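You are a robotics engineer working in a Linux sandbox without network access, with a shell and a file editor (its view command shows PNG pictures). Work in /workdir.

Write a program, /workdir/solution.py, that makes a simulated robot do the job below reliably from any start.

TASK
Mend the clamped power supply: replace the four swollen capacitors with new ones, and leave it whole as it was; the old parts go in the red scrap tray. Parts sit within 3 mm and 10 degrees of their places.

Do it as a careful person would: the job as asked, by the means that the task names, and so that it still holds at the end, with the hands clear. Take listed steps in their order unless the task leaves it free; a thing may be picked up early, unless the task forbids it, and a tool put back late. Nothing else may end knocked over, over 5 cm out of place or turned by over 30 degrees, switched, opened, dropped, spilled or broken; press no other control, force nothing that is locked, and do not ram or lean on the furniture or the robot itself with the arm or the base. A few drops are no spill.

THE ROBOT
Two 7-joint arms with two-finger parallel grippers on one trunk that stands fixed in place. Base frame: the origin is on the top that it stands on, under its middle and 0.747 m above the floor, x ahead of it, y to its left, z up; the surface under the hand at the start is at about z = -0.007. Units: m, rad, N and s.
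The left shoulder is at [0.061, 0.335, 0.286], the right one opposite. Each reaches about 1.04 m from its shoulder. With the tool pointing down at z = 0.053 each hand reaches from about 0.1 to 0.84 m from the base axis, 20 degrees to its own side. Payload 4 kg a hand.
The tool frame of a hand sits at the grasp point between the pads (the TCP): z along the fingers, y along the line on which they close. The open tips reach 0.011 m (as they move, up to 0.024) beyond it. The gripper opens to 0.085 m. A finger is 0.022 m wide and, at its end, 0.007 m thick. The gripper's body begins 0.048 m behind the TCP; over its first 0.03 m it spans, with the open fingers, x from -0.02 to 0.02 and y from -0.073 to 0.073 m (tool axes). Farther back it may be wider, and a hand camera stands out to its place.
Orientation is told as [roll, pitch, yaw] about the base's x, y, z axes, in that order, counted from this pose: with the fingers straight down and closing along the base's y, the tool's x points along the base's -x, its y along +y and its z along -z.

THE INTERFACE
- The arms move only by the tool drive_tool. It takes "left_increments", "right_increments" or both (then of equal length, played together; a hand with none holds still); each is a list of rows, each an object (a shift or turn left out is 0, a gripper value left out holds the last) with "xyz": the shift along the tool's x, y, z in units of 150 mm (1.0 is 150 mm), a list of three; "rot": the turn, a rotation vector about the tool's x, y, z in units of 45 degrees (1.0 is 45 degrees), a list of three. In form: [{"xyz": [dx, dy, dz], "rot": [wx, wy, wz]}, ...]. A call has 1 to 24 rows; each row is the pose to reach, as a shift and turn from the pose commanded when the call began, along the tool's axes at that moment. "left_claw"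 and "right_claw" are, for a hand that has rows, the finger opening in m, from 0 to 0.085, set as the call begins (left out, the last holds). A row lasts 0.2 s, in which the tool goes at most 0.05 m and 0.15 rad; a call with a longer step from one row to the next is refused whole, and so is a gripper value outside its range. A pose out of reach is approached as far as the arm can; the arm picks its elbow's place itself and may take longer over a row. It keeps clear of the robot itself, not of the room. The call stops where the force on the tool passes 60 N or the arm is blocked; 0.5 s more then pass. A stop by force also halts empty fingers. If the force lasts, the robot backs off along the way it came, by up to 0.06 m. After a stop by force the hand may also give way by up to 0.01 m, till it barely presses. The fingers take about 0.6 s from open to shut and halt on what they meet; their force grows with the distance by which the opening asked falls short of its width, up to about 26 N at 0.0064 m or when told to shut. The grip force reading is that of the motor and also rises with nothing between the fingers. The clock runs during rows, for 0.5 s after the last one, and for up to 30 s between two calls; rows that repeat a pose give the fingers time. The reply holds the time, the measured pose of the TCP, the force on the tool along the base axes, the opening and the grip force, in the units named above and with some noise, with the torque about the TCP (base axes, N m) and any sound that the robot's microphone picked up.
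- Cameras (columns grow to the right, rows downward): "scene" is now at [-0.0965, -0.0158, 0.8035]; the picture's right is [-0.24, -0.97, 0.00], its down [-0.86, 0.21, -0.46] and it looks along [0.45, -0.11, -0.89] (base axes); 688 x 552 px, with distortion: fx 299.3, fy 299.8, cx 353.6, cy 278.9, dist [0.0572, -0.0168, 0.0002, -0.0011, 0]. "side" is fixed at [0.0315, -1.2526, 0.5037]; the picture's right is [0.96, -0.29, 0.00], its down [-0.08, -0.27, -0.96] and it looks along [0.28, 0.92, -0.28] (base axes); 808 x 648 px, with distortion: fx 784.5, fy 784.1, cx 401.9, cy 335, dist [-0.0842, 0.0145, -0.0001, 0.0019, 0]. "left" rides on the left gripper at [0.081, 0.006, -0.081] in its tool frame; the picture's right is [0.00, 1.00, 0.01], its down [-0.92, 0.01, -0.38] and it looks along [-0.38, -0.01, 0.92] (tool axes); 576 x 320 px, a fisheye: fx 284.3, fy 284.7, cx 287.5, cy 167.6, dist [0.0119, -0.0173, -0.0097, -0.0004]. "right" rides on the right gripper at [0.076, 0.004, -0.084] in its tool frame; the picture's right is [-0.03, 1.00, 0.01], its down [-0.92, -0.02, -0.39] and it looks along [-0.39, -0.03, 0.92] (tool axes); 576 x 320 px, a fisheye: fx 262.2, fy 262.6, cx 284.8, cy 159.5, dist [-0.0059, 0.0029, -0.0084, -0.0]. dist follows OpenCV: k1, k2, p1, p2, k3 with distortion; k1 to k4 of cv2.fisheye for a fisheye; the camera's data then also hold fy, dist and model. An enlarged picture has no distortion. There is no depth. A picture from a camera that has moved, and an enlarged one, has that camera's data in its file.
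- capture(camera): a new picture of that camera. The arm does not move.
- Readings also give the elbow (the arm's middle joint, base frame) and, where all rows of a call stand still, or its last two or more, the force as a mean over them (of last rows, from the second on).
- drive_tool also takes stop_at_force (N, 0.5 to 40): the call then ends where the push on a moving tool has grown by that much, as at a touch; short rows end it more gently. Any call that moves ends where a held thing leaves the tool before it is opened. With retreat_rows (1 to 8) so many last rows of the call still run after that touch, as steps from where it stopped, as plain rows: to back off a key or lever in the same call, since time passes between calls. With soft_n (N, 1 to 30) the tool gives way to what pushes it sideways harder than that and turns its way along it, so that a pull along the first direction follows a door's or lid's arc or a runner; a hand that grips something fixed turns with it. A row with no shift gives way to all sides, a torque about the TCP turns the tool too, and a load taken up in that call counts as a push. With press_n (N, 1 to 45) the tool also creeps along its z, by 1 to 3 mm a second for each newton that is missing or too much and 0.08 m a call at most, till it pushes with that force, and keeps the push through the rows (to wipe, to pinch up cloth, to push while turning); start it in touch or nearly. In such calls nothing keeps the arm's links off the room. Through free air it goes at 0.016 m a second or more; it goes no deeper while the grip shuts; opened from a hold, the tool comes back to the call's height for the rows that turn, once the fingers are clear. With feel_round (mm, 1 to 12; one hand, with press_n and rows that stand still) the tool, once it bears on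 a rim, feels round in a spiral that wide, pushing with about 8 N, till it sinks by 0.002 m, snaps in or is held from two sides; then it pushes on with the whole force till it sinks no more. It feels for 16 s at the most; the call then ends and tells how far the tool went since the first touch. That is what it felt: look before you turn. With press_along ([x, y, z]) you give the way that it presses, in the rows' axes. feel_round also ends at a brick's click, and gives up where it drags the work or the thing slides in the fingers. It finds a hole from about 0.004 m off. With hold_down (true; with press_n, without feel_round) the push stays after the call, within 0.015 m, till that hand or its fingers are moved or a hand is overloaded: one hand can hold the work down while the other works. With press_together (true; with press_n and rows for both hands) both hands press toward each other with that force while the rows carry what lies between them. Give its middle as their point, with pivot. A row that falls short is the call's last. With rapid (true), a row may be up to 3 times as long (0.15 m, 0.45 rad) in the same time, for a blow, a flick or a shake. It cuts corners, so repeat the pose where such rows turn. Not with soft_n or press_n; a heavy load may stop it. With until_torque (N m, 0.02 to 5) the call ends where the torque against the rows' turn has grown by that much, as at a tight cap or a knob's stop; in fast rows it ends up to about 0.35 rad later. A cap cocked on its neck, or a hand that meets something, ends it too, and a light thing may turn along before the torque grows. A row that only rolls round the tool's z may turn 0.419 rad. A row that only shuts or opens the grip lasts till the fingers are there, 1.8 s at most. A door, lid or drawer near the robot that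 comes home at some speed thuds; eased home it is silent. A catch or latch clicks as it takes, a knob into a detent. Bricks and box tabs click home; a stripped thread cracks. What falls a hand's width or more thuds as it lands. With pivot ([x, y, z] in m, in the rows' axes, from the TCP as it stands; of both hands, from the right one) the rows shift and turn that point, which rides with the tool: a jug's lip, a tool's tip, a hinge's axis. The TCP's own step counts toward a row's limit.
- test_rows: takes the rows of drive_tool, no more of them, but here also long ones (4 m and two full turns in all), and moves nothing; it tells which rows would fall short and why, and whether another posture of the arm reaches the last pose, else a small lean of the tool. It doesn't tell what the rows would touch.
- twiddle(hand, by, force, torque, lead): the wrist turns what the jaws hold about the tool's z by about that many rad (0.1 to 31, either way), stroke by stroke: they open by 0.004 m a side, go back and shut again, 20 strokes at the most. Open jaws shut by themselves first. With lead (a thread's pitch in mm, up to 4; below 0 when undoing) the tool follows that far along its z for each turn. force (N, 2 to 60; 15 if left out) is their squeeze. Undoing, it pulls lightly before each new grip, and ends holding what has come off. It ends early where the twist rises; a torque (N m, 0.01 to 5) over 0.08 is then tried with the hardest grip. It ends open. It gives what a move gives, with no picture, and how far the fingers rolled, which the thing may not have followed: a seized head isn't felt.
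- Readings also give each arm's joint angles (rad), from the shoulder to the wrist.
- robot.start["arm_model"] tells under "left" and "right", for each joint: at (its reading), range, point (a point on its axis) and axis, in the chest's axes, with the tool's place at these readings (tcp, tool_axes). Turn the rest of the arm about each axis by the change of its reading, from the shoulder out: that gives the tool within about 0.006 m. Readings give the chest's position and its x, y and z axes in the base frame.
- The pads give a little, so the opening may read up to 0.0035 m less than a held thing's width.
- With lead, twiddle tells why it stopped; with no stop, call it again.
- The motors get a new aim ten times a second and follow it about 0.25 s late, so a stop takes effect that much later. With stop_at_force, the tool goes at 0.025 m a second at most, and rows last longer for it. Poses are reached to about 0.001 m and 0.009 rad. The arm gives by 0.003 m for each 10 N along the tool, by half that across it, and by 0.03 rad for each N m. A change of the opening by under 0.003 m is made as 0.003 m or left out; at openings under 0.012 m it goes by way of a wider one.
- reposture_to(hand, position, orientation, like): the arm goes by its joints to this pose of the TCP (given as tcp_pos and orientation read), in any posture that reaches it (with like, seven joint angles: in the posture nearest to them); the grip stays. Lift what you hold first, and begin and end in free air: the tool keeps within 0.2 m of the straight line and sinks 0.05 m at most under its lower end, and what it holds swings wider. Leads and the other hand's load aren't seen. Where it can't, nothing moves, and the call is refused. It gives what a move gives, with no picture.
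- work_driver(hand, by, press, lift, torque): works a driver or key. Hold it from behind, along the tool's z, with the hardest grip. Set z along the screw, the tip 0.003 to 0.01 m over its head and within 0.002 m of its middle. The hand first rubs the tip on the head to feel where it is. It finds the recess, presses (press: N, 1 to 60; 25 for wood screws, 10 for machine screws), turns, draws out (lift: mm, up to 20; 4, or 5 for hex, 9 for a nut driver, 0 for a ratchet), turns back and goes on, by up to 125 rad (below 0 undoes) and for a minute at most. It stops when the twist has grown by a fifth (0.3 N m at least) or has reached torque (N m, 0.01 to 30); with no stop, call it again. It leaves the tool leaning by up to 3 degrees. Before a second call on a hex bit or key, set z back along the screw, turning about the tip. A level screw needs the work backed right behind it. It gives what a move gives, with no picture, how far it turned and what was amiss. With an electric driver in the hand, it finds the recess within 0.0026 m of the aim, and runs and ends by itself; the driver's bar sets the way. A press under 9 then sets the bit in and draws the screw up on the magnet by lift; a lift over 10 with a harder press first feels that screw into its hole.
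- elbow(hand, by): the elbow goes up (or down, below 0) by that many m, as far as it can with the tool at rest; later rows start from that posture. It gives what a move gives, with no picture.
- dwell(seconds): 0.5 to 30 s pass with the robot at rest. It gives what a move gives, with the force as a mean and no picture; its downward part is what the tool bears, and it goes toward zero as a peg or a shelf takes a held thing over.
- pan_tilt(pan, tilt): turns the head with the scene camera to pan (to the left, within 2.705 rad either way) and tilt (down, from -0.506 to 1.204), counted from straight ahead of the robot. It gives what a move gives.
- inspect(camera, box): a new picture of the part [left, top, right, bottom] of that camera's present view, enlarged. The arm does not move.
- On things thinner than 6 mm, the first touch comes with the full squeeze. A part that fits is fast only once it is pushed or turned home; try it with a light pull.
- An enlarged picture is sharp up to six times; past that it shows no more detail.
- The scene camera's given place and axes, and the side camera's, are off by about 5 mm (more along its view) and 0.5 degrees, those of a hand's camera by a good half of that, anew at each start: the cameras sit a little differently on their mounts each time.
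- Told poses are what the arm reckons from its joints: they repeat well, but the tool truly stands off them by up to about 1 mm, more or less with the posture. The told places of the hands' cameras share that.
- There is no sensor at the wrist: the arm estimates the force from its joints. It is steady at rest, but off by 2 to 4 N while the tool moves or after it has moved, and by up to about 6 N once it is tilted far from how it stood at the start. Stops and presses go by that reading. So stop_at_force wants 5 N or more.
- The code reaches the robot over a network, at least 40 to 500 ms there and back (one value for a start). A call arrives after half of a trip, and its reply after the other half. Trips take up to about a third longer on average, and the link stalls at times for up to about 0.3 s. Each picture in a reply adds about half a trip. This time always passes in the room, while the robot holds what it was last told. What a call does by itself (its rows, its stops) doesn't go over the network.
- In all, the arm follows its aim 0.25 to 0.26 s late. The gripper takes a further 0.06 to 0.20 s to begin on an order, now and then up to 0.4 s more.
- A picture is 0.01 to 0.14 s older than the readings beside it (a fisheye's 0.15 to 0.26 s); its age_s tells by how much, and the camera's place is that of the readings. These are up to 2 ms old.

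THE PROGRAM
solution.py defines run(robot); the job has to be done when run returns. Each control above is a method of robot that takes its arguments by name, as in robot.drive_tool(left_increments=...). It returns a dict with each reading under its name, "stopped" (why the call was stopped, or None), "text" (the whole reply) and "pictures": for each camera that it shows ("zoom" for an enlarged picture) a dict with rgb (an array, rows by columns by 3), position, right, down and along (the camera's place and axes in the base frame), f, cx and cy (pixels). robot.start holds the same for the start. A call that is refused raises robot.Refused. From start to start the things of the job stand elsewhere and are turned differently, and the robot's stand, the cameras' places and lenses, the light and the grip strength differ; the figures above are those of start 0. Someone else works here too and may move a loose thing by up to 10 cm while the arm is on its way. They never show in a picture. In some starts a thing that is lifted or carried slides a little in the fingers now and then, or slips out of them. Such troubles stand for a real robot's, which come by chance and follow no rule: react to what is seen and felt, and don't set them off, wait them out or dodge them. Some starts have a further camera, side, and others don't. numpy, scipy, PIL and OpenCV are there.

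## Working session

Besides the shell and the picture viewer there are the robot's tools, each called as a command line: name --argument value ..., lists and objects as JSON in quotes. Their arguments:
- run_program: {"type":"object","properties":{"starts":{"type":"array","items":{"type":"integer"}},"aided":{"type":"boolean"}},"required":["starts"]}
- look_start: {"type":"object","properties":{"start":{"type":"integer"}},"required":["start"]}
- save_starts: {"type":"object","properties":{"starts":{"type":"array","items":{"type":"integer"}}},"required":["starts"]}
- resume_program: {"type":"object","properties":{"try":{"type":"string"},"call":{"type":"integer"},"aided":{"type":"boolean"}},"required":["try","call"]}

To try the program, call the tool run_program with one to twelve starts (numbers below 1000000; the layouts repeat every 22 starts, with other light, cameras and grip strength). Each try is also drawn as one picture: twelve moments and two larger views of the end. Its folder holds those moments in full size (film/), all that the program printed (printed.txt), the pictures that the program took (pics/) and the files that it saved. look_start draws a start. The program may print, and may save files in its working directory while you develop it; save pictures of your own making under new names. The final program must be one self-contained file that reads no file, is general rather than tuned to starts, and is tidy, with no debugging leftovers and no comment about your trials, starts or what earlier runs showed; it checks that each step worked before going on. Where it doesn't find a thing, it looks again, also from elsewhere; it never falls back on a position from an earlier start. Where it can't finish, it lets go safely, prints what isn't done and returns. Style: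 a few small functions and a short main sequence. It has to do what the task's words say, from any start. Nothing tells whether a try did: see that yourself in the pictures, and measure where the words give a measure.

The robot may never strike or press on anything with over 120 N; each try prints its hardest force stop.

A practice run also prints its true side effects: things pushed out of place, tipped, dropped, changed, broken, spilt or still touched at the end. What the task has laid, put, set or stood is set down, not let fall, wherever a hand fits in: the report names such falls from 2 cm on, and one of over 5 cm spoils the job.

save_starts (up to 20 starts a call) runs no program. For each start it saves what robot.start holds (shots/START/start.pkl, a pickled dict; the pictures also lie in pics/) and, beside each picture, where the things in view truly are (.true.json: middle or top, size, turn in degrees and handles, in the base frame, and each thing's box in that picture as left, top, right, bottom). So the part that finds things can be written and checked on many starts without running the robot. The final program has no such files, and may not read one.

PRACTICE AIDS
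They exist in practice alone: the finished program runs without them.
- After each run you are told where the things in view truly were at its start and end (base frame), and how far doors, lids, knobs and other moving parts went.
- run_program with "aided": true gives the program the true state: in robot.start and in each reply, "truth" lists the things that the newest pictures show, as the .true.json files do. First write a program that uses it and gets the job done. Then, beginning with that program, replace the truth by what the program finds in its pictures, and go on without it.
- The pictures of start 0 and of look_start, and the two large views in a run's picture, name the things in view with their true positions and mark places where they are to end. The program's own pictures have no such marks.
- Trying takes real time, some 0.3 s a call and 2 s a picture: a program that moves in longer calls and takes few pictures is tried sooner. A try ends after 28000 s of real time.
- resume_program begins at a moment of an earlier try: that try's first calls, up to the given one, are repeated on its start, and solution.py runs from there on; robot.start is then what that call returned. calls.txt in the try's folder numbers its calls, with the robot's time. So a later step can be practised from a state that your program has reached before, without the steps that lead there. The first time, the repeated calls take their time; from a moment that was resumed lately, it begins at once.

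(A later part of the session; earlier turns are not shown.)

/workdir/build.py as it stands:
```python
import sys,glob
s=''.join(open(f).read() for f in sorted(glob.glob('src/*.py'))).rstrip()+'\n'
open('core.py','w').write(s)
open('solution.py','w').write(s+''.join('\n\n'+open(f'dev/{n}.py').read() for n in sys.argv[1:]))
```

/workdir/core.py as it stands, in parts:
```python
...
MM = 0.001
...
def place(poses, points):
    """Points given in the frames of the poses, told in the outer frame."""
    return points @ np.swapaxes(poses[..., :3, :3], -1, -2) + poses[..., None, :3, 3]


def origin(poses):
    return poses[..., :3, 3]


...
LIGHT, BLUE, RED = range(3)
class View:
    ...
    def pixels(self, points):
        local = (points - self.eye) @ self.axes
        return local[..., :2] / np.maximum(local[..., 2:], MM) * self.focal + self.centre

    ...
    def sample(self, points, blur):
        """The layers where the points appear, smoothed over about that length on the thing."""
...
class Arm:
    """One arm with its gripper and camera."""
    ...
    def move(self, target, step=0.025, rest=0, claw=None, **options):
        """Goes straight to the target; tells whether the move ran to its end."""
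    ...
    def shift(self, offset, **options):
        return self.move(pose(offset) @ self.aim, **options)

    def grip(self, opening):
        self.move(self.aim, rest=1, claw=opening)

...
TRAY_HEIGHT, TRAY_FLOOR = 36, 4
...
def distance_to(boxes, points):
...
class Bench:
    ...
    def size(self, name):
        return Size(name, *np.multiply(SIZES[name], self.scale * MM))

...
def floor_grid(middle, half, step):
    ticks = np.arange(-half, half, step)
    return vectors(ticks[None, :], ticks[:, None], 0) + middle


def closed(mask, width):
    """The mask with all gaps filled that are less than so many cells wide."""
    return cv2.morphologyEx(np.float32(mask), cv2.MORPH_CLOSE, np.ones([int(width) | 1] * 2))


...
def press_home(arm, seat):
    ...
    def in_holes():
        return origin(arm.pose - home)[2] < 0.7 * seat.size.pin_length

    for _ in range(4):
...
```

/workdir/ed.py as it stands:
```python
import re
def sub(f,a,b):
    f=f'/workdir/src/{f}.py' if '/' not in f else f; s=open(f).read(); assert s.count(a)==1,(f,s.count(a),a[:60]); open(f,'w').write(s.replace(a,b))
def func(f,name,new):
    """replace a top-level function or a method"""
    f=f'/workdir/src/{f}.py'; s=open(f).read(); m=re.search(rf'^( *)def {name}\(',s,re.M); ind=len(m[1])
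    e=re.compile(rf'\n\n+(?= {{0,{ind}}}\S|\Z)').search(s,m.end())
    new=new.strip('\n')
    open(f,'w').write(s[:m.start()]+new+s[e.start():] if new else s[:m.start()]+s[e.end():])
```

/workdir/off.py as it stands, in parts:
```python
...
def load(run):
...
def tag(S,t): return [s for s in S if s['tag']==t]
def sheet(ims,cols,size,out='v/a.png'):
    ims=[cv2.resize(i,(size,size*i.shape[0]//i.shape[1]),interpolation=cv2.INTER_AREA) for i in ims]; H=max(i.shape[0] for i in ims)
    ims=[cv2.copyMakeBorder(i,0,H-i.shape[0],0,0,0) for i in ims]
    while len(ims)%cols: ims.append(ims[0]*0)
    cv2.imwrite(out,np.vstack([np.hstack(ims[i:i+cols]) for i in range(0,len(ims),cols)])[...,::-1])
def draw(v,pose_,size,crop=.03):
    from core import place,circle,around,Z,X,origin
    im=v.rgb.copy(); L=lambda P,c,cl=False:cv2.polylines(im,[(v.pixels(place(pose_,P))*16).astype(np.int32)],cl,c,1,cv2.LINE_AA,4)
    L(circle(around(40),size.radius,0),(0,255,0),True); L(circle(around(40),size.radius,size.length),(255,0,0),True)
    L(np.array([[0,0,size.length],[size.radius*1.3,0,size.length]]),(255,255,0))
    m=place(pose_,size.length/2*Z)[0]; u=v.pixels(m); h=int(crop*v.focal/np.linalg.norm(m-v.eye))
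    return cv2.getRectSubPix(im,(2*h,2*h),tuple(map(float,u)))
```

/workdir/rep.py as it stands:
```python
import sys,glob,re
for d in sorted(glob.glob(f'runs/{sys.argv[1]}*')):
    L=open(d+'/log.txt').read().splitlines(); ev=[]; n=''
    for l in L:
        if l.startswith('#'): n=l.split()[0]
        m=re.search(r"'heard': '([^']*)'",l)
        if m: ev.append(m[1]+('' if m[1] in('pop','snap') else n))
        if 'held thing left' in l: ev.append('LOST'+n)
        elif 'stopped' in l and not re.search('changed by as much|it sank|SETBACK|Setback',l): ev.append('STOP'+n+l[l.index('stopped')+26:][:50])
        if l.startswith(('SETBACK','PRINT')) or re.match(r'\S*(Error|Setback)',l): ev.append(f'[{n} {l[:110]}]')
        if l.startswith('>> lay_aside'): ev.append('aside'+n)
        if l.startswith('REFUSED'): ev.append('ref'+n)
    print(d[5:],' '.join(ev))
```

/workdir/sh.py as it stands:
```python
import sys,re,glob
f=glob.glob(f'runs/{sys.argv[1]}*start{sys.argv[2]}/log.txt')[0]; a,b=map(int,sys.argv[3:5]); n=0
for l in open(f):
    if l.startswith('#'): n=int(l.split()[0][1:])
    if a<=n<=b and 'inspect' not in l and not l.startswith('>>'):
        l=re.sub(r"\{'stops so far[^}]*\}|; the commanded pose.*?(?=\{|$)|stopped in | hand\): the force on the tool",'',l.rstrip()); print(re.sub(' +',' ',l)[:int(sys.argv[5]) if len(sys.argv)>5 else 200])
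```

resume_program --try "029_start87" --call 373 --aided true

```text
start 87: the program ran to its end; ended at 802 s after 5 calls; force stops 0; side effects: pb new4 is still touched; picture: runs/032_start87/film.png
truly, at the start (base frame, m): new capacitor middle [0.263, -0.167, 0.017], turned 11.0 degrees; new capacitor middle [0.268, 0.098, 0.017], turned -74.0 degrees; new capacitor middle [0.072, -0.14, 0.002], turned 153.0 degrees; new capacitor middle [0.12, -0.074, 0.002], turned -22.0 degrees; swollen capacitor middle [0.425, -0.026, 0.044], turned 178.0 degrees; swollen capacitor middle [0.423, -0.082, 0.044], turned 178.0 degrees; swollen capacitor middle [0.322, 0.016, 0.042], turned 178.0 degrees; swollen capacitor middle [0.32, -0.035, 0.042], turned 178.0 degrees; red scrap tray top [0.703, -0.052, 0.009], turned 57.0 degrees; capacitor leaflet middle [0.448, -0.327, 0.13], turned 178.0 degrees; clamped power supply middle [0.381, -0.036, 0.028], turned 178.0 degrees; blue job board middle [0.503, -0.17, 0.005], turned 178.0 degrees; red scrap tray middle [0.703, -0.052, 0.022], turned 57.0 degrees
truly, at the end (base frame, m): new capacitor middle [0.435, -0.025, 0.047], turned 175.0 degrees; new capacitor middle [0.415, -0.081, 0.047], turned -180.0 degrees; new capacitor middle [0.321, -0.034, 0.041], turned 178.0 degrees; new capacitor middle [0.322, 0.016, 0.041], turned 177.0 degrees; swollen capacitor middle [0.727, -0.051, 0.021], turned 113.0 degrees; swollen capacitor middle [0.673, -0.059, 0.021], turned -57.0 degrees; swollen capacitor middle [0.694, -0.02, 0.018], turned 125.0 degrees; swollen capacitor middle [0.716, -0.092, 0.018], turned 116.0 degrees; red scrap tray top [0.703, -0.052, 0.009], turned 57.0 degrees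; clamped power supply middle [0.381, -0.036, 0.028], turned 178.0 degrees; blue job board middle [0.503, -0.17, 0.005], turned 178.0 degrees; capacitor leaflet middle [0.448, -0.327, 0.13], turned 178.0 degrees; red scrap tray middle [0.703, -0.052, 0.022], turned 57.0 degrees
start None [321.4  16.   67.2] [-3.2, -3.9, 15.3] [(array([322.,  16.,  41.]), None)]
0.04 None [321.3  15.9  66.7] [-3.6, -4.2, 15.6] [(array([322.,  16.,  41.]), None)]
0.08 None [321.2  16.2  65. ] [-3.4, -4.0, 15.6] [(array([322.,  16.,  41.]), None)]
```

```bash
cd /workdir
cat > dev/watch.py <<'E'
def run(robot):
    np.set_printoptions(precision=1,suppress=True,linewidth=200)
    robot.start['pictures']={n:dict(position=[0,0,0],right=[1,0,0],along=[0,0,1]) for n in('left','right')}
    h='left' if robot.start['left_tcp_pos'][2]<.2 else 'right'
    arm=Arm(robot,h); arm.claw=0
    def show(t):
        o=robot.capture(camera=h)
        print(t,arm.reading.get('heard'),origin(arm.pose)*1e3,arm.reading[h+'_wrist_force'],[np.array(t['centre'])*1e3 for t in o['truth'] if t['name'].startswith('new') and 'centre' in t and norm((t['centre']-origin(arm.pose))[:2])<0.02][:1])
        if 'snap' in arm.reading.get('heard',''): raise StopIteration
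    def press(f): arm.move(arm.aim, rest=6, press_n=f, press_along=(-arm.aim[2, :3]).tolist()); show(f)
    with suppress(StopIteration):
        arm.grip(.03); show('open')
        arm.grip(0); show('shut')
        press(10); press(16)
        arm.grip(.03); arm.shift(.02*Z); arm.grip(0); arm.shift(-.012*Z,step=.002,stop_at_force=6); show('top')
        for f in (10,16,22,30,40): press(f)
E
python build.py watch
```

```text
(no output)
```

resume_program --try "029_start87" --call 373 --aided true

```text
start 87: the program ran to its end; ended at 824 s after 23 calls; force stops 0; side effects: pb new4 is still touched; picture: runs/033_start87/film.png
truly, at the start (base frame, m): new capacitor middle [0.263, -0.167, 0.017], turned 11.0 degrees; new capacitor middle [0.268, 0.098, 0.017], turned -74.0 degrees; new capacitor middle [0.072, -0.14, 0.002], turned 153.0 degrees; new capacitor middle [0.12, -0.074, 0.002], turned -22.0 degrees; swollen capacitor middle [0.425, -0.026, 0.044], turned 178.0 degrees; swollen capacitor middle [0.423, -0.082, 0.044], turned 178.0 degrees; swollen capacitor middle [0.322, 0.016, 0.042], turned 178.0 degrees; swollen capacitor middle [0.32, -0.035, 0.042], turned 178.0 degrees; red scrap tray top [0.703, -0.052, 0.009], turned 57.0 degrees; capacitor leaflet middle [0.448, -0.327, 0.13], turned 178.0 degrees; clamped power supply middle [0.381, -0.036, 0.028], turned 178.0 degrees; blue job board middle [0.503, -0.17, 0.005], turned 178.0 degrees; red scrap tray middle [0.703, -0.052, 0.022], turned 57.0 degrees
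truly, at the end (base frame, m): new capacitor middle [0.435, -0.025, 0.047], turned 175.0 degrees; new capacitor middle [0.415, -0.081, 0.047], turned -180.0 degrees; new capacitor middle [0.321, -0.034, 0.041], turned 178.0 degrees; new capacitor middle [0.322, 0.017, 0.041], turned 179.0 degrees; swollen capacitor middle [0.727, -0.051, 0.021], turned 113.0 degrees; swollen capacitor middle [0.694, -0.02, 0.018], turned 125.0 degrees; clamped power supply middle [0.381, -0.036, 0.028], turned 178.0 degrees; blue job board middle [0.503, -0.17, 0.005], turned 178.0 degrees; capacitor leaflet middle [0.448, -0.327, 0.13], turned 178.0 degrees; red scrap tray middle [0.703, -0.052, 0.022], turned 57.0 degrees
open None [321.3  16.   67.2] [-0.8, -0.4, 0.2] [array([322.,  16.,  41.])]
shut None [321.3  16.   67.3] [-0.9, -0.2, 0.2] [array([322.,  16.,  41.])]
10 None [321.4  16.   67.2] [-2.2, -2.4, 8.8] [array([322.,  16.,  41.])]
16 None [321.4  16.   67.2] [-3.5, -3.9, 15.2] [array([322.,  17.,  41.])]
top None [321.7  16.2  81.3] [-0.6, -0.7, -0.4] [array([322.,  16.,  41.])]
10 None [321.7  16.4  81.2] [-2.7, -2.6, 9.7] [array([322.,  16.,  41.])]
16 None [321.8  16.5  81.2] [-4.0, -4.2, 15.8] [array([322.,  16.,  41.])]
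22 None [321.9  16.5  81.1] [-5.5, -5.3, 22.5] [array([322.,  17.,  41.])]
30 None [321.9  16.7  81.1] [-5.1, -7.5, 30.4] [array([322.,  17.,  41.])]
40 None [322.   16.7  81. ] [-6.7, -9.0, 40.4] [array([322.,  17.,  41.])]
```

```bash
cd /workdir && python - <<'E'
s=open('dev/watch.py').read()
s=s[:s.index("        arm.grip(.03); show('open')")]+'''        for i in range(6): arm.shift(.002*Z,step=.001,rest=2); show('up')
'''
open('dev/watch.py','w').write(s)
E
python build.py watch; for a in "022 24 254 263" "022 41 427 435"; do python sh.py $a 260 | grep -v inspect | sed -E "s/'press_along': \[[^]]*\]?//" | cut -c1-170; done; cat runs/033_start87/calls.txt | head -3; ls runs/033_start87
```

```text
#254 522 drive l [434.5 -8.7 86.3] [-1 -3 71] F [-2.5 -1. -2.1] w 24.8 q3 0.04
#255 523 drive l [435.4 -8.2 86.2] [-1 -4 71] F [-1.3 -0.2 -1.3] w 24.8 q3 0.04
#256 525 drive l [435.4 -8.2 84.8] [-1 -4 71] F [-2.1 0.4 -0.7] w 24.8 q3 0.04 {'stop_at_force': 6} row 6 (left changed by as much as was asked
#257 527 drive l [435.4 -8.2 84.8] [-1 -4 71] F [-4.7 1.6 9.9] w 24.8 q3 0.04 {'press_n': 10, }
#258 544 drive l [434. -5.9 79.8] [-3 -3 73] F [-2.4 -5.5 7.7] w 24.5 q3 0.02 {'press_n': 15, , 'feel_round': 2.5} {'the left tool went since the first touch': [-0.0011, 
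#259 546 drive l [433.8 -5.9 79.8] [-3 -3 74] F [-4.1 -3.6 15.3] w 24.5 q3 0.03 {'press_n': 16, }
#260 549 drive l [433.8 -6.4 79.5] [-3 -3 74] F [-5.5 -2.5 22.1] w 24.5 q3 0.03 {'press_n': 22, }
#261 551 drive l [434.3 -8.3 77.4] [-3 -3 74] F [-5.9 -2.9 30. ] w 24.8 q3 0.02 {'press_n': 30, } {'heard': 'snap'}
#262 553 drive l [434.3 -8.3 77.4] [-3 -3 74] F [-1.5 -1.8 1. ] w 37.3 q3 0.02 {'left_claw': 0.0368}
#263 555 drive l [430. -4.3 119.9] [-2 -3 74] F [-1.1 -0.2 -1.2] w 37.3 q3 0.01
<< press_home None
#427 767 drive l [ 285.2 -206.1 75. ] [ 2 -10 9] F [-1.2 -1.2 0.9] w 17.1 q3 0.07
#428 768 drive l [ 285.1 -204.9 75. ] [ 2 -11 9] F [-0.6 -1.2 0.4] w 17.1 q3 0.07
#429 770 drive l [ 284.8 -205.8 73.5] [ 2 -11 9] F [-0.6 -0.4 1.8] w 17.1 q3 0.07 {'stop_at_force': 6} row 7 (left changed by as much as was asked
#430 772 drive l [ 285.1 -206.3 72.5] [ 2 -11 9] F [-1.6 0.6 10. ] w 17.1 q3 0.07 {'press_n': 10, }
#431 779 drive l [ 286.9 -205.5 67.3] [ 1 -11 10] F [-0.5 -1.2 1.7] w 17.1 q3 0.07 {'press_n': 15, , 'feel_round': 2.5} row 7 (left hand): it sank and bears again, or is 
#432 781 drive l [ 286.9 -205.8 67.2] [ 1 -11 10] F [-2.9 4. 16.4] w 17.1 q3 0.07 {'press_n': 16, }
#433 783 drive l [ 286.4 -205.7 60.6] [ 1 -11 10] F [-4.5 4.2 18.4] w 17.1 q3 0.07 {'press_n': 22, } {'heard': 'snap'}
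#434 784 drive l [ 286.4 -205.6 60.5] [ 1 -11 10] F [-0.7 -1.6 1.2] w 28.8 q3 0.07 {'left_claw': 0.0291}
#435 786 drive l [ 275. -208.7 109.2] [ 1 -11 10] F [-1.3 -0.2 -0.2] w 28.8 q3 0.05
<< press_home None
1 7.1 s reposture_to
2 15.3 s reposture_to
3 16.8 s pan_tilt
calls.txt
film
film.png
pics
printed.txt
solution.py
```

resume_program --try "029_start87" --call 373 --aided true

```text
start 87: the program ran to its end; ended at 808 s after 12 calls; force stops 0; side effects: pb new4 is still touched; picture: runs/034_start87/film.png
truly, at the start (base frame, m): new capacitor middle [0.263, -0.167, 0.017], turned 11.0 degrees; new capacitor middle [0.268, 0.098, 0.017], turned -74.0 degrees; new capacitor middle [0.072, -0.14, 0.002], turned 153.0 degrees; new capacitor middle [0.12, -0.074, 0.002], turned -22.0 degrees; swollen capacitor middle [0.425, -0.026, 0.044], turned 178.0 degrees; swollen capacitor middle [0.423, -0.082, 0.044], turned 178.0 degrees; swollen capacitor middle [0.322, 0.016, 0.042], turned 178.0 degrees; swollen capacitor middle [0.32, -0.035, 0.042], turned 178.0 degrees; red scrap tray top [0.703, -0.052, 0.009], turned 57.0 degrees; capacitor leaflet middle [0.448, -0.327, 0.13], turned 178.0 degrees; clamped power supply middle [0.381, -0.036, 0.028], turned 178.0 degrees; blue job board middle [0.503, -0.17, 0.005], turned 178.0 degrees; red scrap tray middle [0.703, -0.052, 0.022], turned 57.0 degrees
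truly, at the end (base frame, m): new capacitor middle [0.435, -0.025, 0.047], turned 175.0 degrees; new capacitor middle [0.415, -0.082, 0.047], turned -180.0 degrees; new capacitor middle [0.32, -0.034, 0.041], turned 178.0 degrees; new capacitor middle [0.322, 0.016, 0.043], turned 178.0 degrees; swollen capacitor middle [0.727, -0.051, 0.021], turned 113.0 degrees; swollen capacitor middle [0.694, -0.02, 0.018], turned 125.0 degrees; clamped power supply middle [0.381, -0.036, 0.028], turned 178.0 degrees; blue job board middle [0.503, -0.17, 0.005], turned 178.0 degrees; capacitor leaflet middle [0.448, -0.327, 0.13], turned 178.0 degrees; red scrap tray middle [0.703, -0.052, 0.022], turned 57.0 degrees
up None [321.4  16.   67.2] [-2.7, -3.4, 13.2] [array([322.,  17.,  41.])]
up None [321.4  16.   67.2] [-2.1, -2.4, 9.0] [array([322.,  17.,  41.])]
up None [321.4  16.1  67.2] [-1.5, -1.5, 4.6] [array([322.,  17.,  41.])]
up None [321.4  16.1  67.3] [-0.7, -0.3, 0.3] [array([322.,  17.,  41.])]
up None [321.3  16.1  67.3] [-0.4, 0.4, -5.9] [array([322.,  17.,  41.])]
up None [321.4  15.7  69.1] [-0.7, 0.3, -7.4] [array([322.,  16.,  43.])]
```

```bash
cd /workdir && python - <<'E'
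from ed import *
sub('f_work','''        return origin(arm.pose - home)[2] < 0.7 * seat.size.pin_length
''','''        *aside, above = origin(arm.pose - home)
        return norm(aside) < 4 * MM and -3 * MM < above < 0.7 * seat.size.pin_length
''')
E
python build.py log mech
cat > t21.py <<'E'
from off import *
from core import *
S=load('029_start73'); ims=[]
for s in tag(S,'find_stripe')[-2:]:
    can=s['out'][0]
    for v in s['args'][0]: ims.append(draw(v,can.pose,can.size,.022))
sheet(ims,4,330)
import re,glob
c=sorted((float(m),d[5:16]) for d in glob.glob('runs/02[59]_start*/log.txt') for m in re.findall(r'<< find_stripe .*>, ([-0-9.e]+)\)',open(d).read()))
print(len(c),[(round(a,2),b) for a,b in c[:10]],c[len(c)//2])
E
python t21.py
```

```text
182 [(0.09, '029_start73'), (0.23, '025_start57'), (0.24, '029_start80'), (0.29, '029_start74'), (0.3, '029_start78'), (0.3, '025_start63'), (0.33, '025_start63'), (0.34, '029_start75'), (0.35, '025_start47'), (0.35, '029_start78')] (0.6238566, '029_start75')
```

View /workdir/v/a.png

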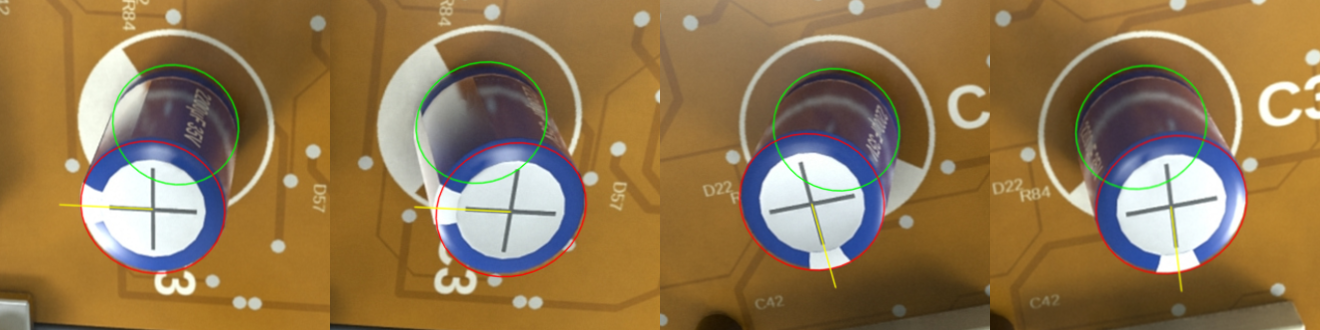

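run_program --starts '[66,67,68,69,72,77,82,84,85,86,189,188]'

```text
start 66: the program ran to its end; ended at 790 s after 396 calls; force stops 0; side effects: none; picture: runs/035_start66/film.png
truly, at the start (base frame, m): new capacitor middle [0.476, 0.014, 0.015], turned 108.0 degrees; new capacitor middle [0.264, -0.302, 0.015], turned 77.0 degrees; new capacitor middle [0.47, -0.31, 0.001], turned -63.0 degrees; new capacitor middle [0.558, -0.245, 0.012], turned 155.0 degrees; swollen capacitor middle [0.347, -0.043, 0.041], turned -84.0 degrees; swollen capacitor middle [0.4, -0.037, 0.041], turned -84.0 degrees; swollen capacitor middle [0.32, -0.145, 0.039], turned -84.0 degrees; swollen capacitor middle [0.368, -0.14, 0.039], turned -84.0 degrees; red scrap tray top [0.34, 0.264, 0.008], turned 99.0 degrees; capacitor leaflet middle [0.62, 0.027, 0.127], turned -84.0 degrees; blue job board middle [0.464, 0.058, 0.004], turned -84.0 degrees; clamped power supply middle [0.362, -0.083, 0.026], turned -84.0 degrees; red scrap tray middle [0.34, 0.264, 0.022], turned 99.0 degrees
truly, at the end (base frame, m): new capacitor middle [0.401, -0.037, 0.04], turned -84.0 degrees; new capacitor middle [0.347, -0.043, 0.04], turned -84.0 degrees; new capacitor middle [0.32, -0.145, 0.038], turned -84.0 degrees; new capacitor middle [0.368, -0.14, 0.038], turned -84.0 degrees; swollen capacitor middle [0.309, 0.259, 0.02], turned 50.0 degrees; swollen capacitor middle [0.366, 0.248, 0.02], turned 47.0 degrees; swollen capacitor middle [0.36, 0.291, 0.016], turned -137.0 degrees; swollen capacitor middle [0.313, 0.222, 0.016], turned 45.0 degrees; red scrap tray top [0.34, 0.264, 0.008], turned 99.0 degrees

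start 67: the program ran to its end; ended at 834 s after 404 calls; force stops 0; side effects: none; picture: runs/035_start67/film.png
truly, at the start (base frame, m): new capacitor middle [0.187, 0.089, 0.022], turned 176.0 degrees; new capacitor middle [0.137, -0.134, 0.011], turned 47.0 degrees; new capacitor middle [0.171, 0.0, 0.012], turned -180.0 degrees; new capacitor middle [0.174, -0.157, 0.012], turned -131.0 degrees; swollen capacitor middle [0.466, 0.003, 0.049], turned 176.0 degrees; swollen capacitor middle [0.462, -0.053, 0.049], turned 176.0 degrees; swollen capacitor middle [0.365, 0.049, 0.047], turned 176.0 degrees; swollen capacitor middle [0.361, -0.001, 0.047], turned 176.0 degrees; red scrap tray top [0.754, -0.052, 0.014], turned -44.0 degrees; capacitor leaflet middle [0.5, -0.306, 0.139], turned -180.0 degrees; blue job board middle [0.548, -0.147, 0.01], turned -180.0 degrees; clamped power supply middle [0.421, -0.006, 0.033], turned 176.0 degrees
truly, at the end (base frame, m): new capacitor middle [0.466, 0.004, 0.049], turned 176.0 degrees; new capacitor middle [0.462, -0.053, 0.048], turned 176.0 degrees; new capacitor middle [0.361, -0.001, 0.046], turned 176.0 degrees; new capacitor middle [0.365, 0.05, 0.046], turned 176.0 degrees; swollen capacitor middle [0.738, -0.021, 0.027], turned -149.0 degrees; swollen capacitor middle [0.715, -0.064, 0.027], turned -145.0 degrees; swollen capacitor middle [0.76, -0.068, 0.023], turned 34.0 degrees; swollen capacitor middle [0.787, -0.04, 0.023], turned -149.0 degrees; red scrap tray top [0.754, -0.052, 0.014], turned -44.0 degrees

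start 68: the program ran to its end; ended at 690 s after 374 calls; force stops 0; side effects: none; picture: runs/035_start68/film.png
truly, at the start (base frame, m): new capacitor middle [0.165, -0.225, 0.024], turned 24.0 degrees; new capacitor middle [0.259, 0.042, 0.024], turned 13.0 degrees; new capacitor middle [0.278, 0.114, 0.02], turned -117.0 degrees; new capacitor middle [0.147, 0.044, 0.016], turned -143.0 degrees; swollen capacitor middle [0.435, -0.01, 0.052], turned -180.0 degrees; swollen capacitor middle [0.436, -0.067, 0.052], turned -180.0 degrees; swollen capacitor middle [0.329, 0.03, 0.049], turned -180.0 degrees; swollen capacitor middle [0.329, -0.022, 0.049], turned -180.0 degrees; red scrap tray top [0.738, -0.05, 0.016], turned -113.0 degrees; capacitor leaflet middle [0.481, -0.308, 0.134], turned -180.0 degrees; blue job board middle [0.53, -0.145, 0.011], turned -180.0 degrees; clamped power supply middle [0.391, -0.022, 0.035], turned -180.0 degrees
truly, at the end (base frame, m): new capacitor middle [0.436, -0.067, 0.05], turned -180.0 degrees; new capacitor middle [0.435, -0.009, 0.05], turned -180.0 degrees; new capacitor middle [0.329, -0.023, 0.048], turned -180.0 degrees; new capacitor middle [0.329, 0.029, 0.048], turned -180.0 degrees; swollen capacitor middle [0.775, -0.044, 0.028], turned 6.0 degrees; swollen capacitor middle [0.712, -0.034, 0.028], turned -166.0 degrees; swollen capacitor middle [0.744, -0.021, 0.025], turned 15.0 degrees; swollen capacitor middle [0.742, -0.086, 0.025], turned 19.0 degrees; red scrap tray top [0.738, -0.05, 0.016], turned -113.0 degrees

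start 69: the program ran to its end; ended at 912 s after 408 calls; force stops 0; side effects: none; picture: runs/035_start69/film.png
truly, at the start (base frame, m): new capacitor middle [0.327, -0.177, 0.021], turned 101.0 degrees; new capacitor middle [0.158, -0.099, 0.009], turned -169.0 degrees; new capacitor middle [0.389, -0.153, 0.017], turned 129.0 degrees; new capacitor middle [0.178, -0.033, 0.017], turned 93.0 degrees; swollen capacitor middle [0.443, 0.035, 0.047], turned -163.0 degrees; swollen capacitor middle [0.459, -0.018, 0.047], turned -163.0 degrees; swollen capacitor middle [0.334, 0.042, 0.045], turned -163.0 degrees; swollen capacitor middle [0.348, -0.006, 0.045], turned -163.0 degrees; red scrap tray top [0.736, 0.007, 0.012], turned 151.0 degrees; capacitor leaflet middle [0.506, -0.268, 0.134], turned -176.0 degrees; clamped power supply middle [0.405, 0.012, 0.031], turned -163.0 degrees; blue job board middle [0.542, -0.109, 0.009], turned -176.0 degrees
truly, at the end (base frame, m): new capacitor middle [0.443, 0.036, 0.046], turned -163.0 degrees; new capacitor middle [0.459, -0.017, 0.046], turned -163.0 degrees; new capacitor middle [0.334, 0.042, 0.044], turned -163.0 degrees; new capacitor middle [0.348, -0.005, 0.044], turned -163.0 degrees; swollen capacitor middle [0.747, -0.023, 0.024], turned 1.0 degrees; swollen capacitor middle [0.73, 0.037, 0.024], turned -173.0 degrees; swollen capacitor middle [0.774, 0.019, 0.021], turned -180.0 degrees; swollen capacitor middle [0.704, -0.021, 0.021], turned 2.0 degrees; red scrap tray top [0.736, 0.007, 0.012], turned 151.0 degrees

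start 72: the program ran to its end; ended at 417 s after 241 calls; force stops 0; side effects: none; picture: runs/035_start72/film.png
truly, at the start (base frame, m): new capacitor middle [0.129, 0.143, 0.007], turned -20.0 degrees; new capacitor middle [0.176, -0.071, 0.007], turned 97.0 degrees; new capacitor middle [0.365, 0.111, 0.004], turned 6.0 degrees; new capacitor middle [0.301, 0.109, 0.004], turned 24.0 degrees; swollen capacitor middle [0.469, -0.049, 0.044], turned 174.0 degrees; swollen capacitor middle [0.463, -0.102, 0.044], turned 174.0 degrees; swollen capacitor middle [0.375, -0.001, 0.042], turned 174.0 degrees; swollen capacitor middle [0.37, -0.049, 0.042], turned 174.0 degrees; red scrap tray top [0.735, -0.089, 0.01], turned 168.0 degrees; capacitor leaflet middle [0.485, -0.322, 0.13], turned 177.0 degrees; blue job board middle [0.539, -0.173, 0.007], turned 177.0 degrees; clamped power supply middle [0.427, -0.055, 0.029], turned 174.0 degrees; red scrap tray middle [0.735, -0.089, 0.024], turned 168.0 degrees
truly, at the end (base frame, m): new capacitor middle [0.129, 0.143, 0.007], turned -20.0 degrees; new capacitor middle [0.176, -0.071, 0.007], turned 97.0 degrees; new capacitor middle [0.365, 0.111, 0.004], turned 6.0 degrees; new capacitor middle [0.301, 0.109, 0.004], turned 24.0 degrees; swollen capacitor middle [0.736, -0.076, 0.022], turned -152.0 degrees; swollen capacitor middle [0.701, -0.11, 0.022], turned -152.0 degrees; swollen capacitor middle [0.728, -0.115, 0.019], turned -154.0 degrees; swollen capacitor middle [0.751, -0.12, 0.019], turned -146.0 degrees; red scrap tray top [0.735, -0.089, 0.01], turned 168.0 degrees
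Not done (the old capacitor that got away is not to be found): scrap the swollen C3; fit a new C2; fit a new C1; fit a new C4; fit a new C3.

start 77: the program ran to its end; ended at 832 s after 422 calls; force stops 0; side effects: none; picture: runs/035_start77/film.png
truly, at the start (base frame, m): new capacitor middle [0.502, -0.068, 0.019], turned -149.0 degrees; new capacitor middle [0.505, -0.153, 0.019], turned 83.0 degrees; new capacitor middle [0.478, -0.011, 0.016], turned 81.0 degrees; new capacitor middle [0.544, -0.321, 0.004], turned -168.0 degrees; swollen capacitor middle [0.341, -0.043, 0.045], turned -86.0 degrees; swollen capacitor middle [0.395, -0.038, 0.045], turned -86.0 degrees; swollen capacitor middle [0.312, -0.144, 0.042], turned -86.0 degrees; swollen capacitor middle [0.36, -0.14, 0.042], turned -86.0 degrees; red scrap tray top [0.332, 0.248, 0.011], turned 95.0 degrees; capacitor leaflet middle [0.615, 0.021, 0.133], turned -86.0 degrees; blue job board middle [0.461, 0.055, 0.007], turned -86.0 degrees; clamped power supply middle [0.356, -0.083, 0.029], turned -86.0 degrees; red scrap tray middle [0.332, 0.248, 0.025], turned 95.0 degrees
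truly, at the end (base frame, m): new capacitor middle [0.395, -0.039, 0.044], turned -86.0 degrees; new capacitor middle [0.342, -0.043, 0.043], turned -86.0 degrees; new capacitor middle [0.312, -0.144, 0.041], turned -86.0 degrees; new capacitor middle [0.36, -0.14, 0.041], turned -86.0 degrees; swollen capacitor middle [0.319, 0.224, 0.023], turned 59.0 degrees; swollen capacitor middle [0.367, 0.291, 0.023], turned -118.0 degrees; swollen capacitor middle [0.34, 0.257, 0.019], turned -125.0 degrees; swollen capacitor middle [0.375, 0.234, 0.02], turned 63.0 degrees; red scrap tray top [0.332, 0.248, 0.011], turned 95.0 degrees

start 82: the program ran to its end; ended at 762 s after 401 calls; force stops 0; side effects: none; picture: runs/035_start82/film.png
truly, at the start (base frame, m): new capacitor middle [0.502, -0.089, 0.016], turned -68.0 degrees; new capacitor middle [0.307, -0.379, 0.011], turned -71.0 degrees; new capacitor middle [0.149, -0.226, 0.009], turned 27.0 degrees; new capacitor middle [0.205, -0.164, 0.013], turned -178.0 degrees; swollen capacitor middle [0.34, -0.076, 0.044], turned -90.0 degrees; swollen capacitor middle [0.398, -0.076, 0.044], turned -90.0 degrees; swollen capacitor middle [0.3, -0.183, 0.042], turned -90.0 degrees; swollen capacitor middle [0.352, -0.183, 0.042], turned -90.0 degrees; red scrap tray top [0.359, 0.242, 0.007], turned 94.0 degrees; capacitor leaflet middle [0.64, -0.029, 0.134], turned -90.0 degrees; blue job board middle [0.476, 0.019, 0.004], turned -90.0 degrees; clamped power supply middle [0.352, -0.121, 0.027], turned -90.0 degrees; red scrap tray middle [0.359, 0.242, 0.02], turned 94.0 degrees
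truly, at the end (base frame, m): new capacitor middle [0.398, -0.076, 0.042], turned -90.0 degrees; new capacitor middle [0.34, -0.076, 0.042], turned -90.0 degrees; new capacitor middle [0.3, -0.183, 0.04], turned -90.0 degrees; new capacitor middle [0.352, -0.183, 0.04], turned -90.0 degrees; swollen capacitor middle [0.348, 0.214, 0.02], turned -9.0 degrees; swollen capacitor middle [0.387, 0.224, 0.02], turned -14.0 degrees; swollen capacitor middle [0.334, 0.26, 0.016], turned -13.0 degrees; swollen capacitor middle [0.366, 0.258, 0.016], turned -17.0 degrees; red scrap tray top [0.359, 0.242, 0.007], turned 94.0 degrees

start 84: the program ran to its end; ended at 803 s after 395 calls; force stops 0; side effects: none; picture: runs/035_start84/film.png
truly, at the start (base frame, m): new capacitor middle [0.205, -0.186, 0.022], turned -106.0 degrees; new capacitor middle [0.125, 0.005, 0.011], turned 57.0 degrees; new capacitor middle [0.183, 0.134, 0.007], turned -46.0 degrees; new capacitor middle [0.245, -0.081, 0.019], turned -6.0 degrees; swollen capacitor middle [0.409, -0.02, 0.049], turned -170.0 degrees; swollen capacitor middle [0.419, -0.074, 0.049], turned -170.0 degrees; swollen capacitor middle [0.302, -0.001, 0.046], turned -170.0 degrees; swollen capacitor middle [0.311, -0.05, 0.046], turned -170.0 degrees; red scrap tray top [0.729, -0.033, 0.014], turned -130.0 degrees; capacitor leaflet middle [0.46, -0.302, 0.138], turned 180.0 degrees; blue job board middle [0.508, -0.146, 0.01], turned 180.0 degrees; clamped power supply middle [0.369, -0.039, 0.033], turned -170.0 degrees; red scrap tray middle [0.729, -0.033, 0.029], turned -130.0 degrees
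truly, at the end (base frame, m): new capacitor middle [0.409, -0.02, 0.047], turned -170.0 degrees; new capacitor middle [0.419, -0.074, 0.047], turned -170.0 degrees; new capacitor middle [0.311, -0.049, 0.046], turned -170.0 degrees; new capacitor middle [0.302, -0.001, 0.045], turned -170.0 degrees; swollen capacitor middle [0.717, -0.061, 0.026], turned -172.0 degrees; swollen capacitor middle [0.729, -0.008, 0.026], turned -174.0 degrees; swollen capacitor middle [0.766, -0.043, 0.023], turned -3.0 degrees; swollen capacitor middle [0.695, -0.024, 0.023], turned -4.0 degrees; red scrap tray top [0.729, -0.033, 0.014], turned -130.0 degrees

start 85: the program ran to its end; ended at 802 s after 403 calls; force stops 0; side effects: none; picture: runs/035_start85/film.png
truly, at the start (base frame, m): new capacitor middle [0.299, -0.402, 0.011], turned -88.0 degrees; new capacitor middle [0.475, -0.205, 0.017], turned 94.0 degrees; new capacitor middle [0.503, -0.302, 0.013], turned -176.0 degrees; new capacitor middle [0.356, -0.51, 0.002], turned -78.0 degrees; swollen capacitor middle [0.342, -0.111, 0.044], turned -101.0 degrees; swollen capacitor middle [0.397, -0.121, 0.044], turned -101.0 degrees; swollen capacitor middle [0.286, -0.205, 0.041], turned -101.0 degrees; swollen capacitor middle [0.335, -0.214, 0.041], turned -101.0 degrees; red scrap tray top [0.373, 0.178, 0.009], turned 85.0 degrees; capacitor leaflet middle [0.614, -0.083, 0.129], turned -93.0 degrees; blue job board middle [0.46, -0.028, 0.005], turned -93.0 degrees; clamped power supply middle [0.346, -0.156, 0.028], turned -101.0 degrees; red scrap tray middle [0.373, 0.178, 0.022], turned 85.0 degrees
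truly, at the end (base frame, m): new capacitor middle [0.343, -0.111, 0.042], turned -101.0 degrees; new capacitor middle [0.396, -0.121, 0.042], turned -101.0 degrees; new capacitor middle [0.286, -0.205, 0.04], turned -101.0 degrees; new capacitor middle [0.335, -0.214, 0.04], turned -101.0 degrees; swollen capacitor middle [0.347, 0.148, 0.021], turned 149.0 degrees; swollen capacitor middle [0.39, 0.156, 0.021], turned 145.0 degrees; swollen capacitor middle [0.393, 0.197, 0.017], turned -33.0 degrees; swollen capacitor middle [0.362, 0.2, 0.017], turned -31.0 degrees; red scrap tray top [0.373, 0.178, 0.009], turned 85.0 degrees

start 86: the program ran to its end; ended at 771 s after 419 calls; force stops 0; side effects: none; picture: runs/035_start86/film.png
truly, at the start (base frame, m): new capacitor middle [0.494, -0.194, 0.018], turned 42.0 degrees; new capacitor middle [0.317, -0.34, 0.018], turned -89.0 degrees; new capacitor middle [0.234, -0.304, 0.014], turned 1.0 degrees; new capacitor middle [0.41, -0.338, 0.014], turned -48.0 degrees; swollen capacitor middle [0.353, -0.064, 0.045], turned -96.0 degrees; swollen capacitor middle [0.41, -0.07, 0.045], turned -96.0 degrees; swollen capacitor middle [0.302, -0.165, 0.043], turned -96.0 degrees; swollen capacitor middle [0.354, -0.171, 0.043], turned -96.0 degrees; red scrap tray top [0.357, 0.24, 0.009], turned 101.0 degrees; capacitor leaflet middle [0.628, -0.02, 0.134], turned -89.0 degrees; clamped power supply middle [0.36, -0.109, 0.029], turned -96.0 degrees; blue job board middle [0.464, 0.027, 0.005], turned -89.0 degrees
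truly, at the end (base frame, m): new capacitor middle [0.41, -0.07, 0.044], turned -96.0 degrees; new capacitor middle [0.353, -0.063, 0.044], turned -96.0 degrees; new capacitor middle [0.302, -0.165, 0.042], turned -96.0 degrees; new capacitor middle [0.353, -0.17, 0.042], turned -96.0 degrees; swollen capacitor middle [0.356, 0.212, 0.022], turned 161.0 degrees; swollen capacitor middle [0.398, 0.219, 0.022], turned -11.0 degrees; swollen capacitor middle [0.325, 0.256, 0.018], turned -11.0 degrees; swollen capacitor middle [0.386, 0.279, 0.018], turned -11.0 degrees; red scrap tray top [0.357, 0.24, 0.009], turned 101.0 degrees

start 189: the program ran to its end; ended at 3343 s after 1447 calls; force stops 0; side effects: none; picture: runs/035_start189/film.png
truly, at the start (base frame, m): new capacitor middle [0.225, -0.383, 0.009], turned -101.0 degrees; new capacitor middle [0.385, -0.37, 0.009], turned 179.0 degrees; new capacitor middle [0.181, -0.151, 0.017], turned 71.0 degrees; new capacitor middle [0.308, -0.291, 0.033], turned 65.0 degrees; swollen capacitor middle [0.307, -0.091, 0.048], turned -86.0 degrees; swollen capacitor middle [0.362, -0.087, 0.048], turned -86.0 degrees; swollen capacitor middle [0.276, -0.196, 0.045], turned -86.0 degrees; swollen capacitor middle [0.326, -0.192, 0.045], turned -86.0 degrees; red scrap tray top [0.312, 0.229, 0.013], turned 99.0 degrees; capacitor leaflet middle [0.592, -0.04, 0.134], turned -90.0 degrees; blue job board middle [0.435, 0.009, 0.009], turned -90.0 degrees; clamped power supply middle [0.321, -0.133, 0.032], turned -86.0 degrees
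truly, at the end (base frame, m): new capacitor middle [0.306, -0.091, 0.047], turned -86.0 degrees; new capacitor middle [0.362, -0.087, 0.046], turned -86.0 degrees; new capacitor middle [0.326, -0.192, 0.044], turned -86.0 degrees; new capacitor middle [0.276, -0.196, 0.044], turned -86.0 degrees; swollen capacitor middle [0.305, 0.196, 0.024], turned -9.0 degrees; swollen capacitor middle [0.374, 0.212, 0.024], turned -6.0 degrees; swollen capacitor middle [0.339, 0.212, 0.021], turned -16.0 degrees; swollen capacitor middle [0.325, 0.253, 0.021], turned -24.0 degrees; red scrap tray top [0.314, 0.229, 0.013], turned 99.0 degrees

start 188: the program ran to its end; ended at 840 s after 411 calls; force stops 0; side effects: none; picture: runs/035_start188/film.png
truly, at the start (base frame, m): new capacitor middle [0.164, -0.271, 0.017], turned -28.0 degrees; new capacitor middle [0.452, -0.181, 0.017], turned -22.0 degrees; new capacitor middle [0.171, -0.355, 0.013], turned 112.0 degrees; new capacitor middle [0.23, -0.387, 0.002], turned -138.0 degrees; swollen capacitor middle [0.294, -0.087, 0.044], turned -92.0 degrees; swollen capacitor middle [0.35, -0.089, 0.044], turned -92.0 degrees; swollen capacitor middle [0.252, -0.189, 0.041], turned -92.0 degrees; swollen capacitor middle [0.302, -0.19, 0.041], turned -92.0 degrees; red scrap tray top [0.339, 0.209, 0.009], turned 84.0 degrees; capacitor leaflet middle [0.588, -0.064, 0.129], turned -92.0 degrees; blue job board middle [0.432, -0.01, 0.005], turned -92.0 degrees; clamped power supply middle [0.304, -0.131, 0.028], turned -92.0 degrees; red scrap tray middle [0.339, 0.209, 0.021], turned 84.0 degrees
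truly, at the end (base frame, m): new capacitor middle [0.294, -0.087, 0.042], turned -92.0 degrees; new capacitor middle [0.349, -0.089, 0.042], turned -92.0 degrees; new capacitor middle [0.252, -0.189, 0.041], turned -92.0 degrees; new capacitor middle [0.302, -0.19, 0.04], turned -92.0 degrees; swollen capacitor middle [0.314, 0.175, 0.021], turned -25.0 degrees; swollen capacitor middle [0.357, 0.175, 0.021], turned 145.0 degrees; swollen capacitor middle [0.316, 0.235, 0.017], turned -30.0 degrees; swollen capacitor middle [0.354, 0.226, 0.017], turned -31.0 degrees; red scrap tray top [0.339, 0.209, 0.009], turned 84.0 degrees
```

```bash
cd /workdir; python rep.py 035 | cut -c1-900; cat t13.py; grep "<< tray_has_more" runs/035_start72/log.txt | tr '\n' ' '
```

```text
035_start188 pop pop pop pop snap aside#221 snap snap aside#348 snap
035_start189 pop pop pop pop aside#164 snap aside#240 snap snap [#568 SETBACK no new small capacitor is to be found] [#764 SETBACK no new small capacitor is to be found] ref#824 [#970 SETBACK no new small capacitor is to be found] ref#1143 [#1167 SETBACK no new small capacitor is to be found] [#1372 SETBACK no new small capacitor is to be found] snap
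035_start66 pop pop pop pop ref#170 ref#170 snap aside#207 snap snap aside#332 snap
035_start67 pop pop pop pop snap snap aside#264 snap aside#342 snap
035_start68 pop pop pop pop ref#148 snap aside#213 snap snap snap
035_start69 pop pop pop pop aside#154 snap aside#230 ref#273 snap snap snap
035_start72 pop pop [#79 SETBACK the old capacitor is not in the tray] [#90 SETBACK the old capacitor that got away is not to be found] [#99 SETBACK the old capacitor that got away is not to be found] [#108 SETBACK the old capacitor that got away is not to be found] [#117 SETBACK the old capacitor that got away is not to be found] [#126 SETBACK the old capacitor that got away is not to be found] [#135 SETBACK the old capacitor that got away is not to be found] pop pop [#176 SETBACK the old capacitor is not in the tray] [#187 SETBACK the old capacitor that got away is not to be found] [#196 SETBACK the old capacitor that got away is not to be found] [#205 SETBACK the old capacitor that got away is not to be found] [#214 SETBACK the old capacitor that got away is not to be found] [#223 SETBACK the old capacitor that got away is not to be found] [#232 SETBACK the old capacitor that got away
035_start77 pop pop pop pop snap [#212 SETBACK the left hand doesn't hold the capacitor] [#246 SETBACK the capacitor's top and stripe are not to be seen] aside#249 snap snap ref#381 snap
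035_start82 pop pop pop pop snap ref#197 aside#212 snap snap aside#340 snap
035_start84 pop pop pop pop ref#173 snap aside#209 snap snap aside#333 snap
035_start85 pop pop pop pop snap aside#213 snap snap aside#343 snap
035_start86 ref#27 pop pop pop pop snap aside#209 ref#230 snap aside#280 ref#301 snap aside#353 snap
import sys
from off import *; import core
from core import *
ims=[]
for d in sorted(sum((glob.glob(f'runs/{a}*') for a in sys.argv[1:]),[])):
    S=load(d[5:]); r=[]
    for s in tag(S,'fit_rectangle'):
        if s['args'][3] is None or list(s['args'][3])!=[0,-.5,1]: continue
        view=s['args'][0][0]; rim=s['out'][0]; half=s['args'][2]
        floor = place(rim, floor_grid((TRAY_FLOOR + 10 - TRAY_HEIGHT) * MM * Z, half[0], MM))
        inside = distance_to([(rim, np.append(half, 1))], floor) < -7 * MM
        L = view.sample(floor, MM); u=np.percentile(L[inside],60,axis=0)
        free = inside & (L[...,RED] > 0.65 * u[RED]) & ((L-u)@[1,0,1.5] > -0.45)
        r.append(int(np.sum(inside & ~free)))
    px=view.pixels(floor).astype(np.float32); im=cv2.remap(view.rgb,px,None,1); m=np.uint8(inside&~free); im[cv2.dilate(m,np.ones((3,3)))>m]=(0,255,0); ims.append(im)
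    print(d[5:],r[0],np.diff(r))
sheet(ims,8,170)
<< tray_has_more True << tray_has_more False << tray_has_more False << tray_has_more False << tray_has_more False << tray_has_more False << tray_has_more False << tray_has_more False << tray_has_more True << tray_has_more True << tray_has_more False << tray_has_more False << tray_has_more False << tray_has_more False << tray_has_more False << tray_has_more False << tray_has_more False << tray_has_more False 
```

```bash
cd /workdir && cat > t22.py <<'E'
import sys
from off import *; import core
from core import *
def looks(run):
    for s in tag(load(run),'fit_rectangle'):
        if s['args'][3] is not None and list(s['args'][3])==[0,-.5,1]: yield s['args'][0][0],s['out'][0],s['args'][2]
def old(view,rim,half):
    floor = place(rim, floor_grid((TRAY_FLOOR + 10 - TRAY_HEIGHT) * MM * Z, half[0], MM))
    inside = distance_to([(rim, np.append(half, 1))], floor) < -7 * MM
    layers = view.sample(floor, MM)
    usual = np.percentile(layers[inside], 60, axis=0)
    bare = (layers[..., RED] > 0.65 * usual[RED]) & ((layers - usual) @ (1, 0, 1.5) > -0.45)
    free = inside & (closed(bare | ~inside, 7) > 0)
    return floor,inside&~free
if __name__=='__main__':
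    ims=[];A=[]
    for i,(v,rim,half) in enumerate(looks('035_start72')):
        floor,m=old(v,rim,half); A.append(int(m.sum())); m=np.uint8(m)
        if i in (0,1,3,12,14):
            im=cv2.remap(v.rgb,v.pixels(floor).astype(np.float32),None,1); im[cv2.dilate(m,np.ones((3,3)))>m]=(0,255,0); ims.append((im,v.rgb))
    print(A); sheet([a for a,b in ims]+[b for a,b in ims],5,260)
E
python t22.py
```

```text
[810, 4317, 2991, 2053, 1578, 4366, 1504, 4520, 4127, 2349, 4654, 2914, 6003, 5403, 3889, 5687, 5611, 3862, 5219, 5564, 3721, 4270]
```

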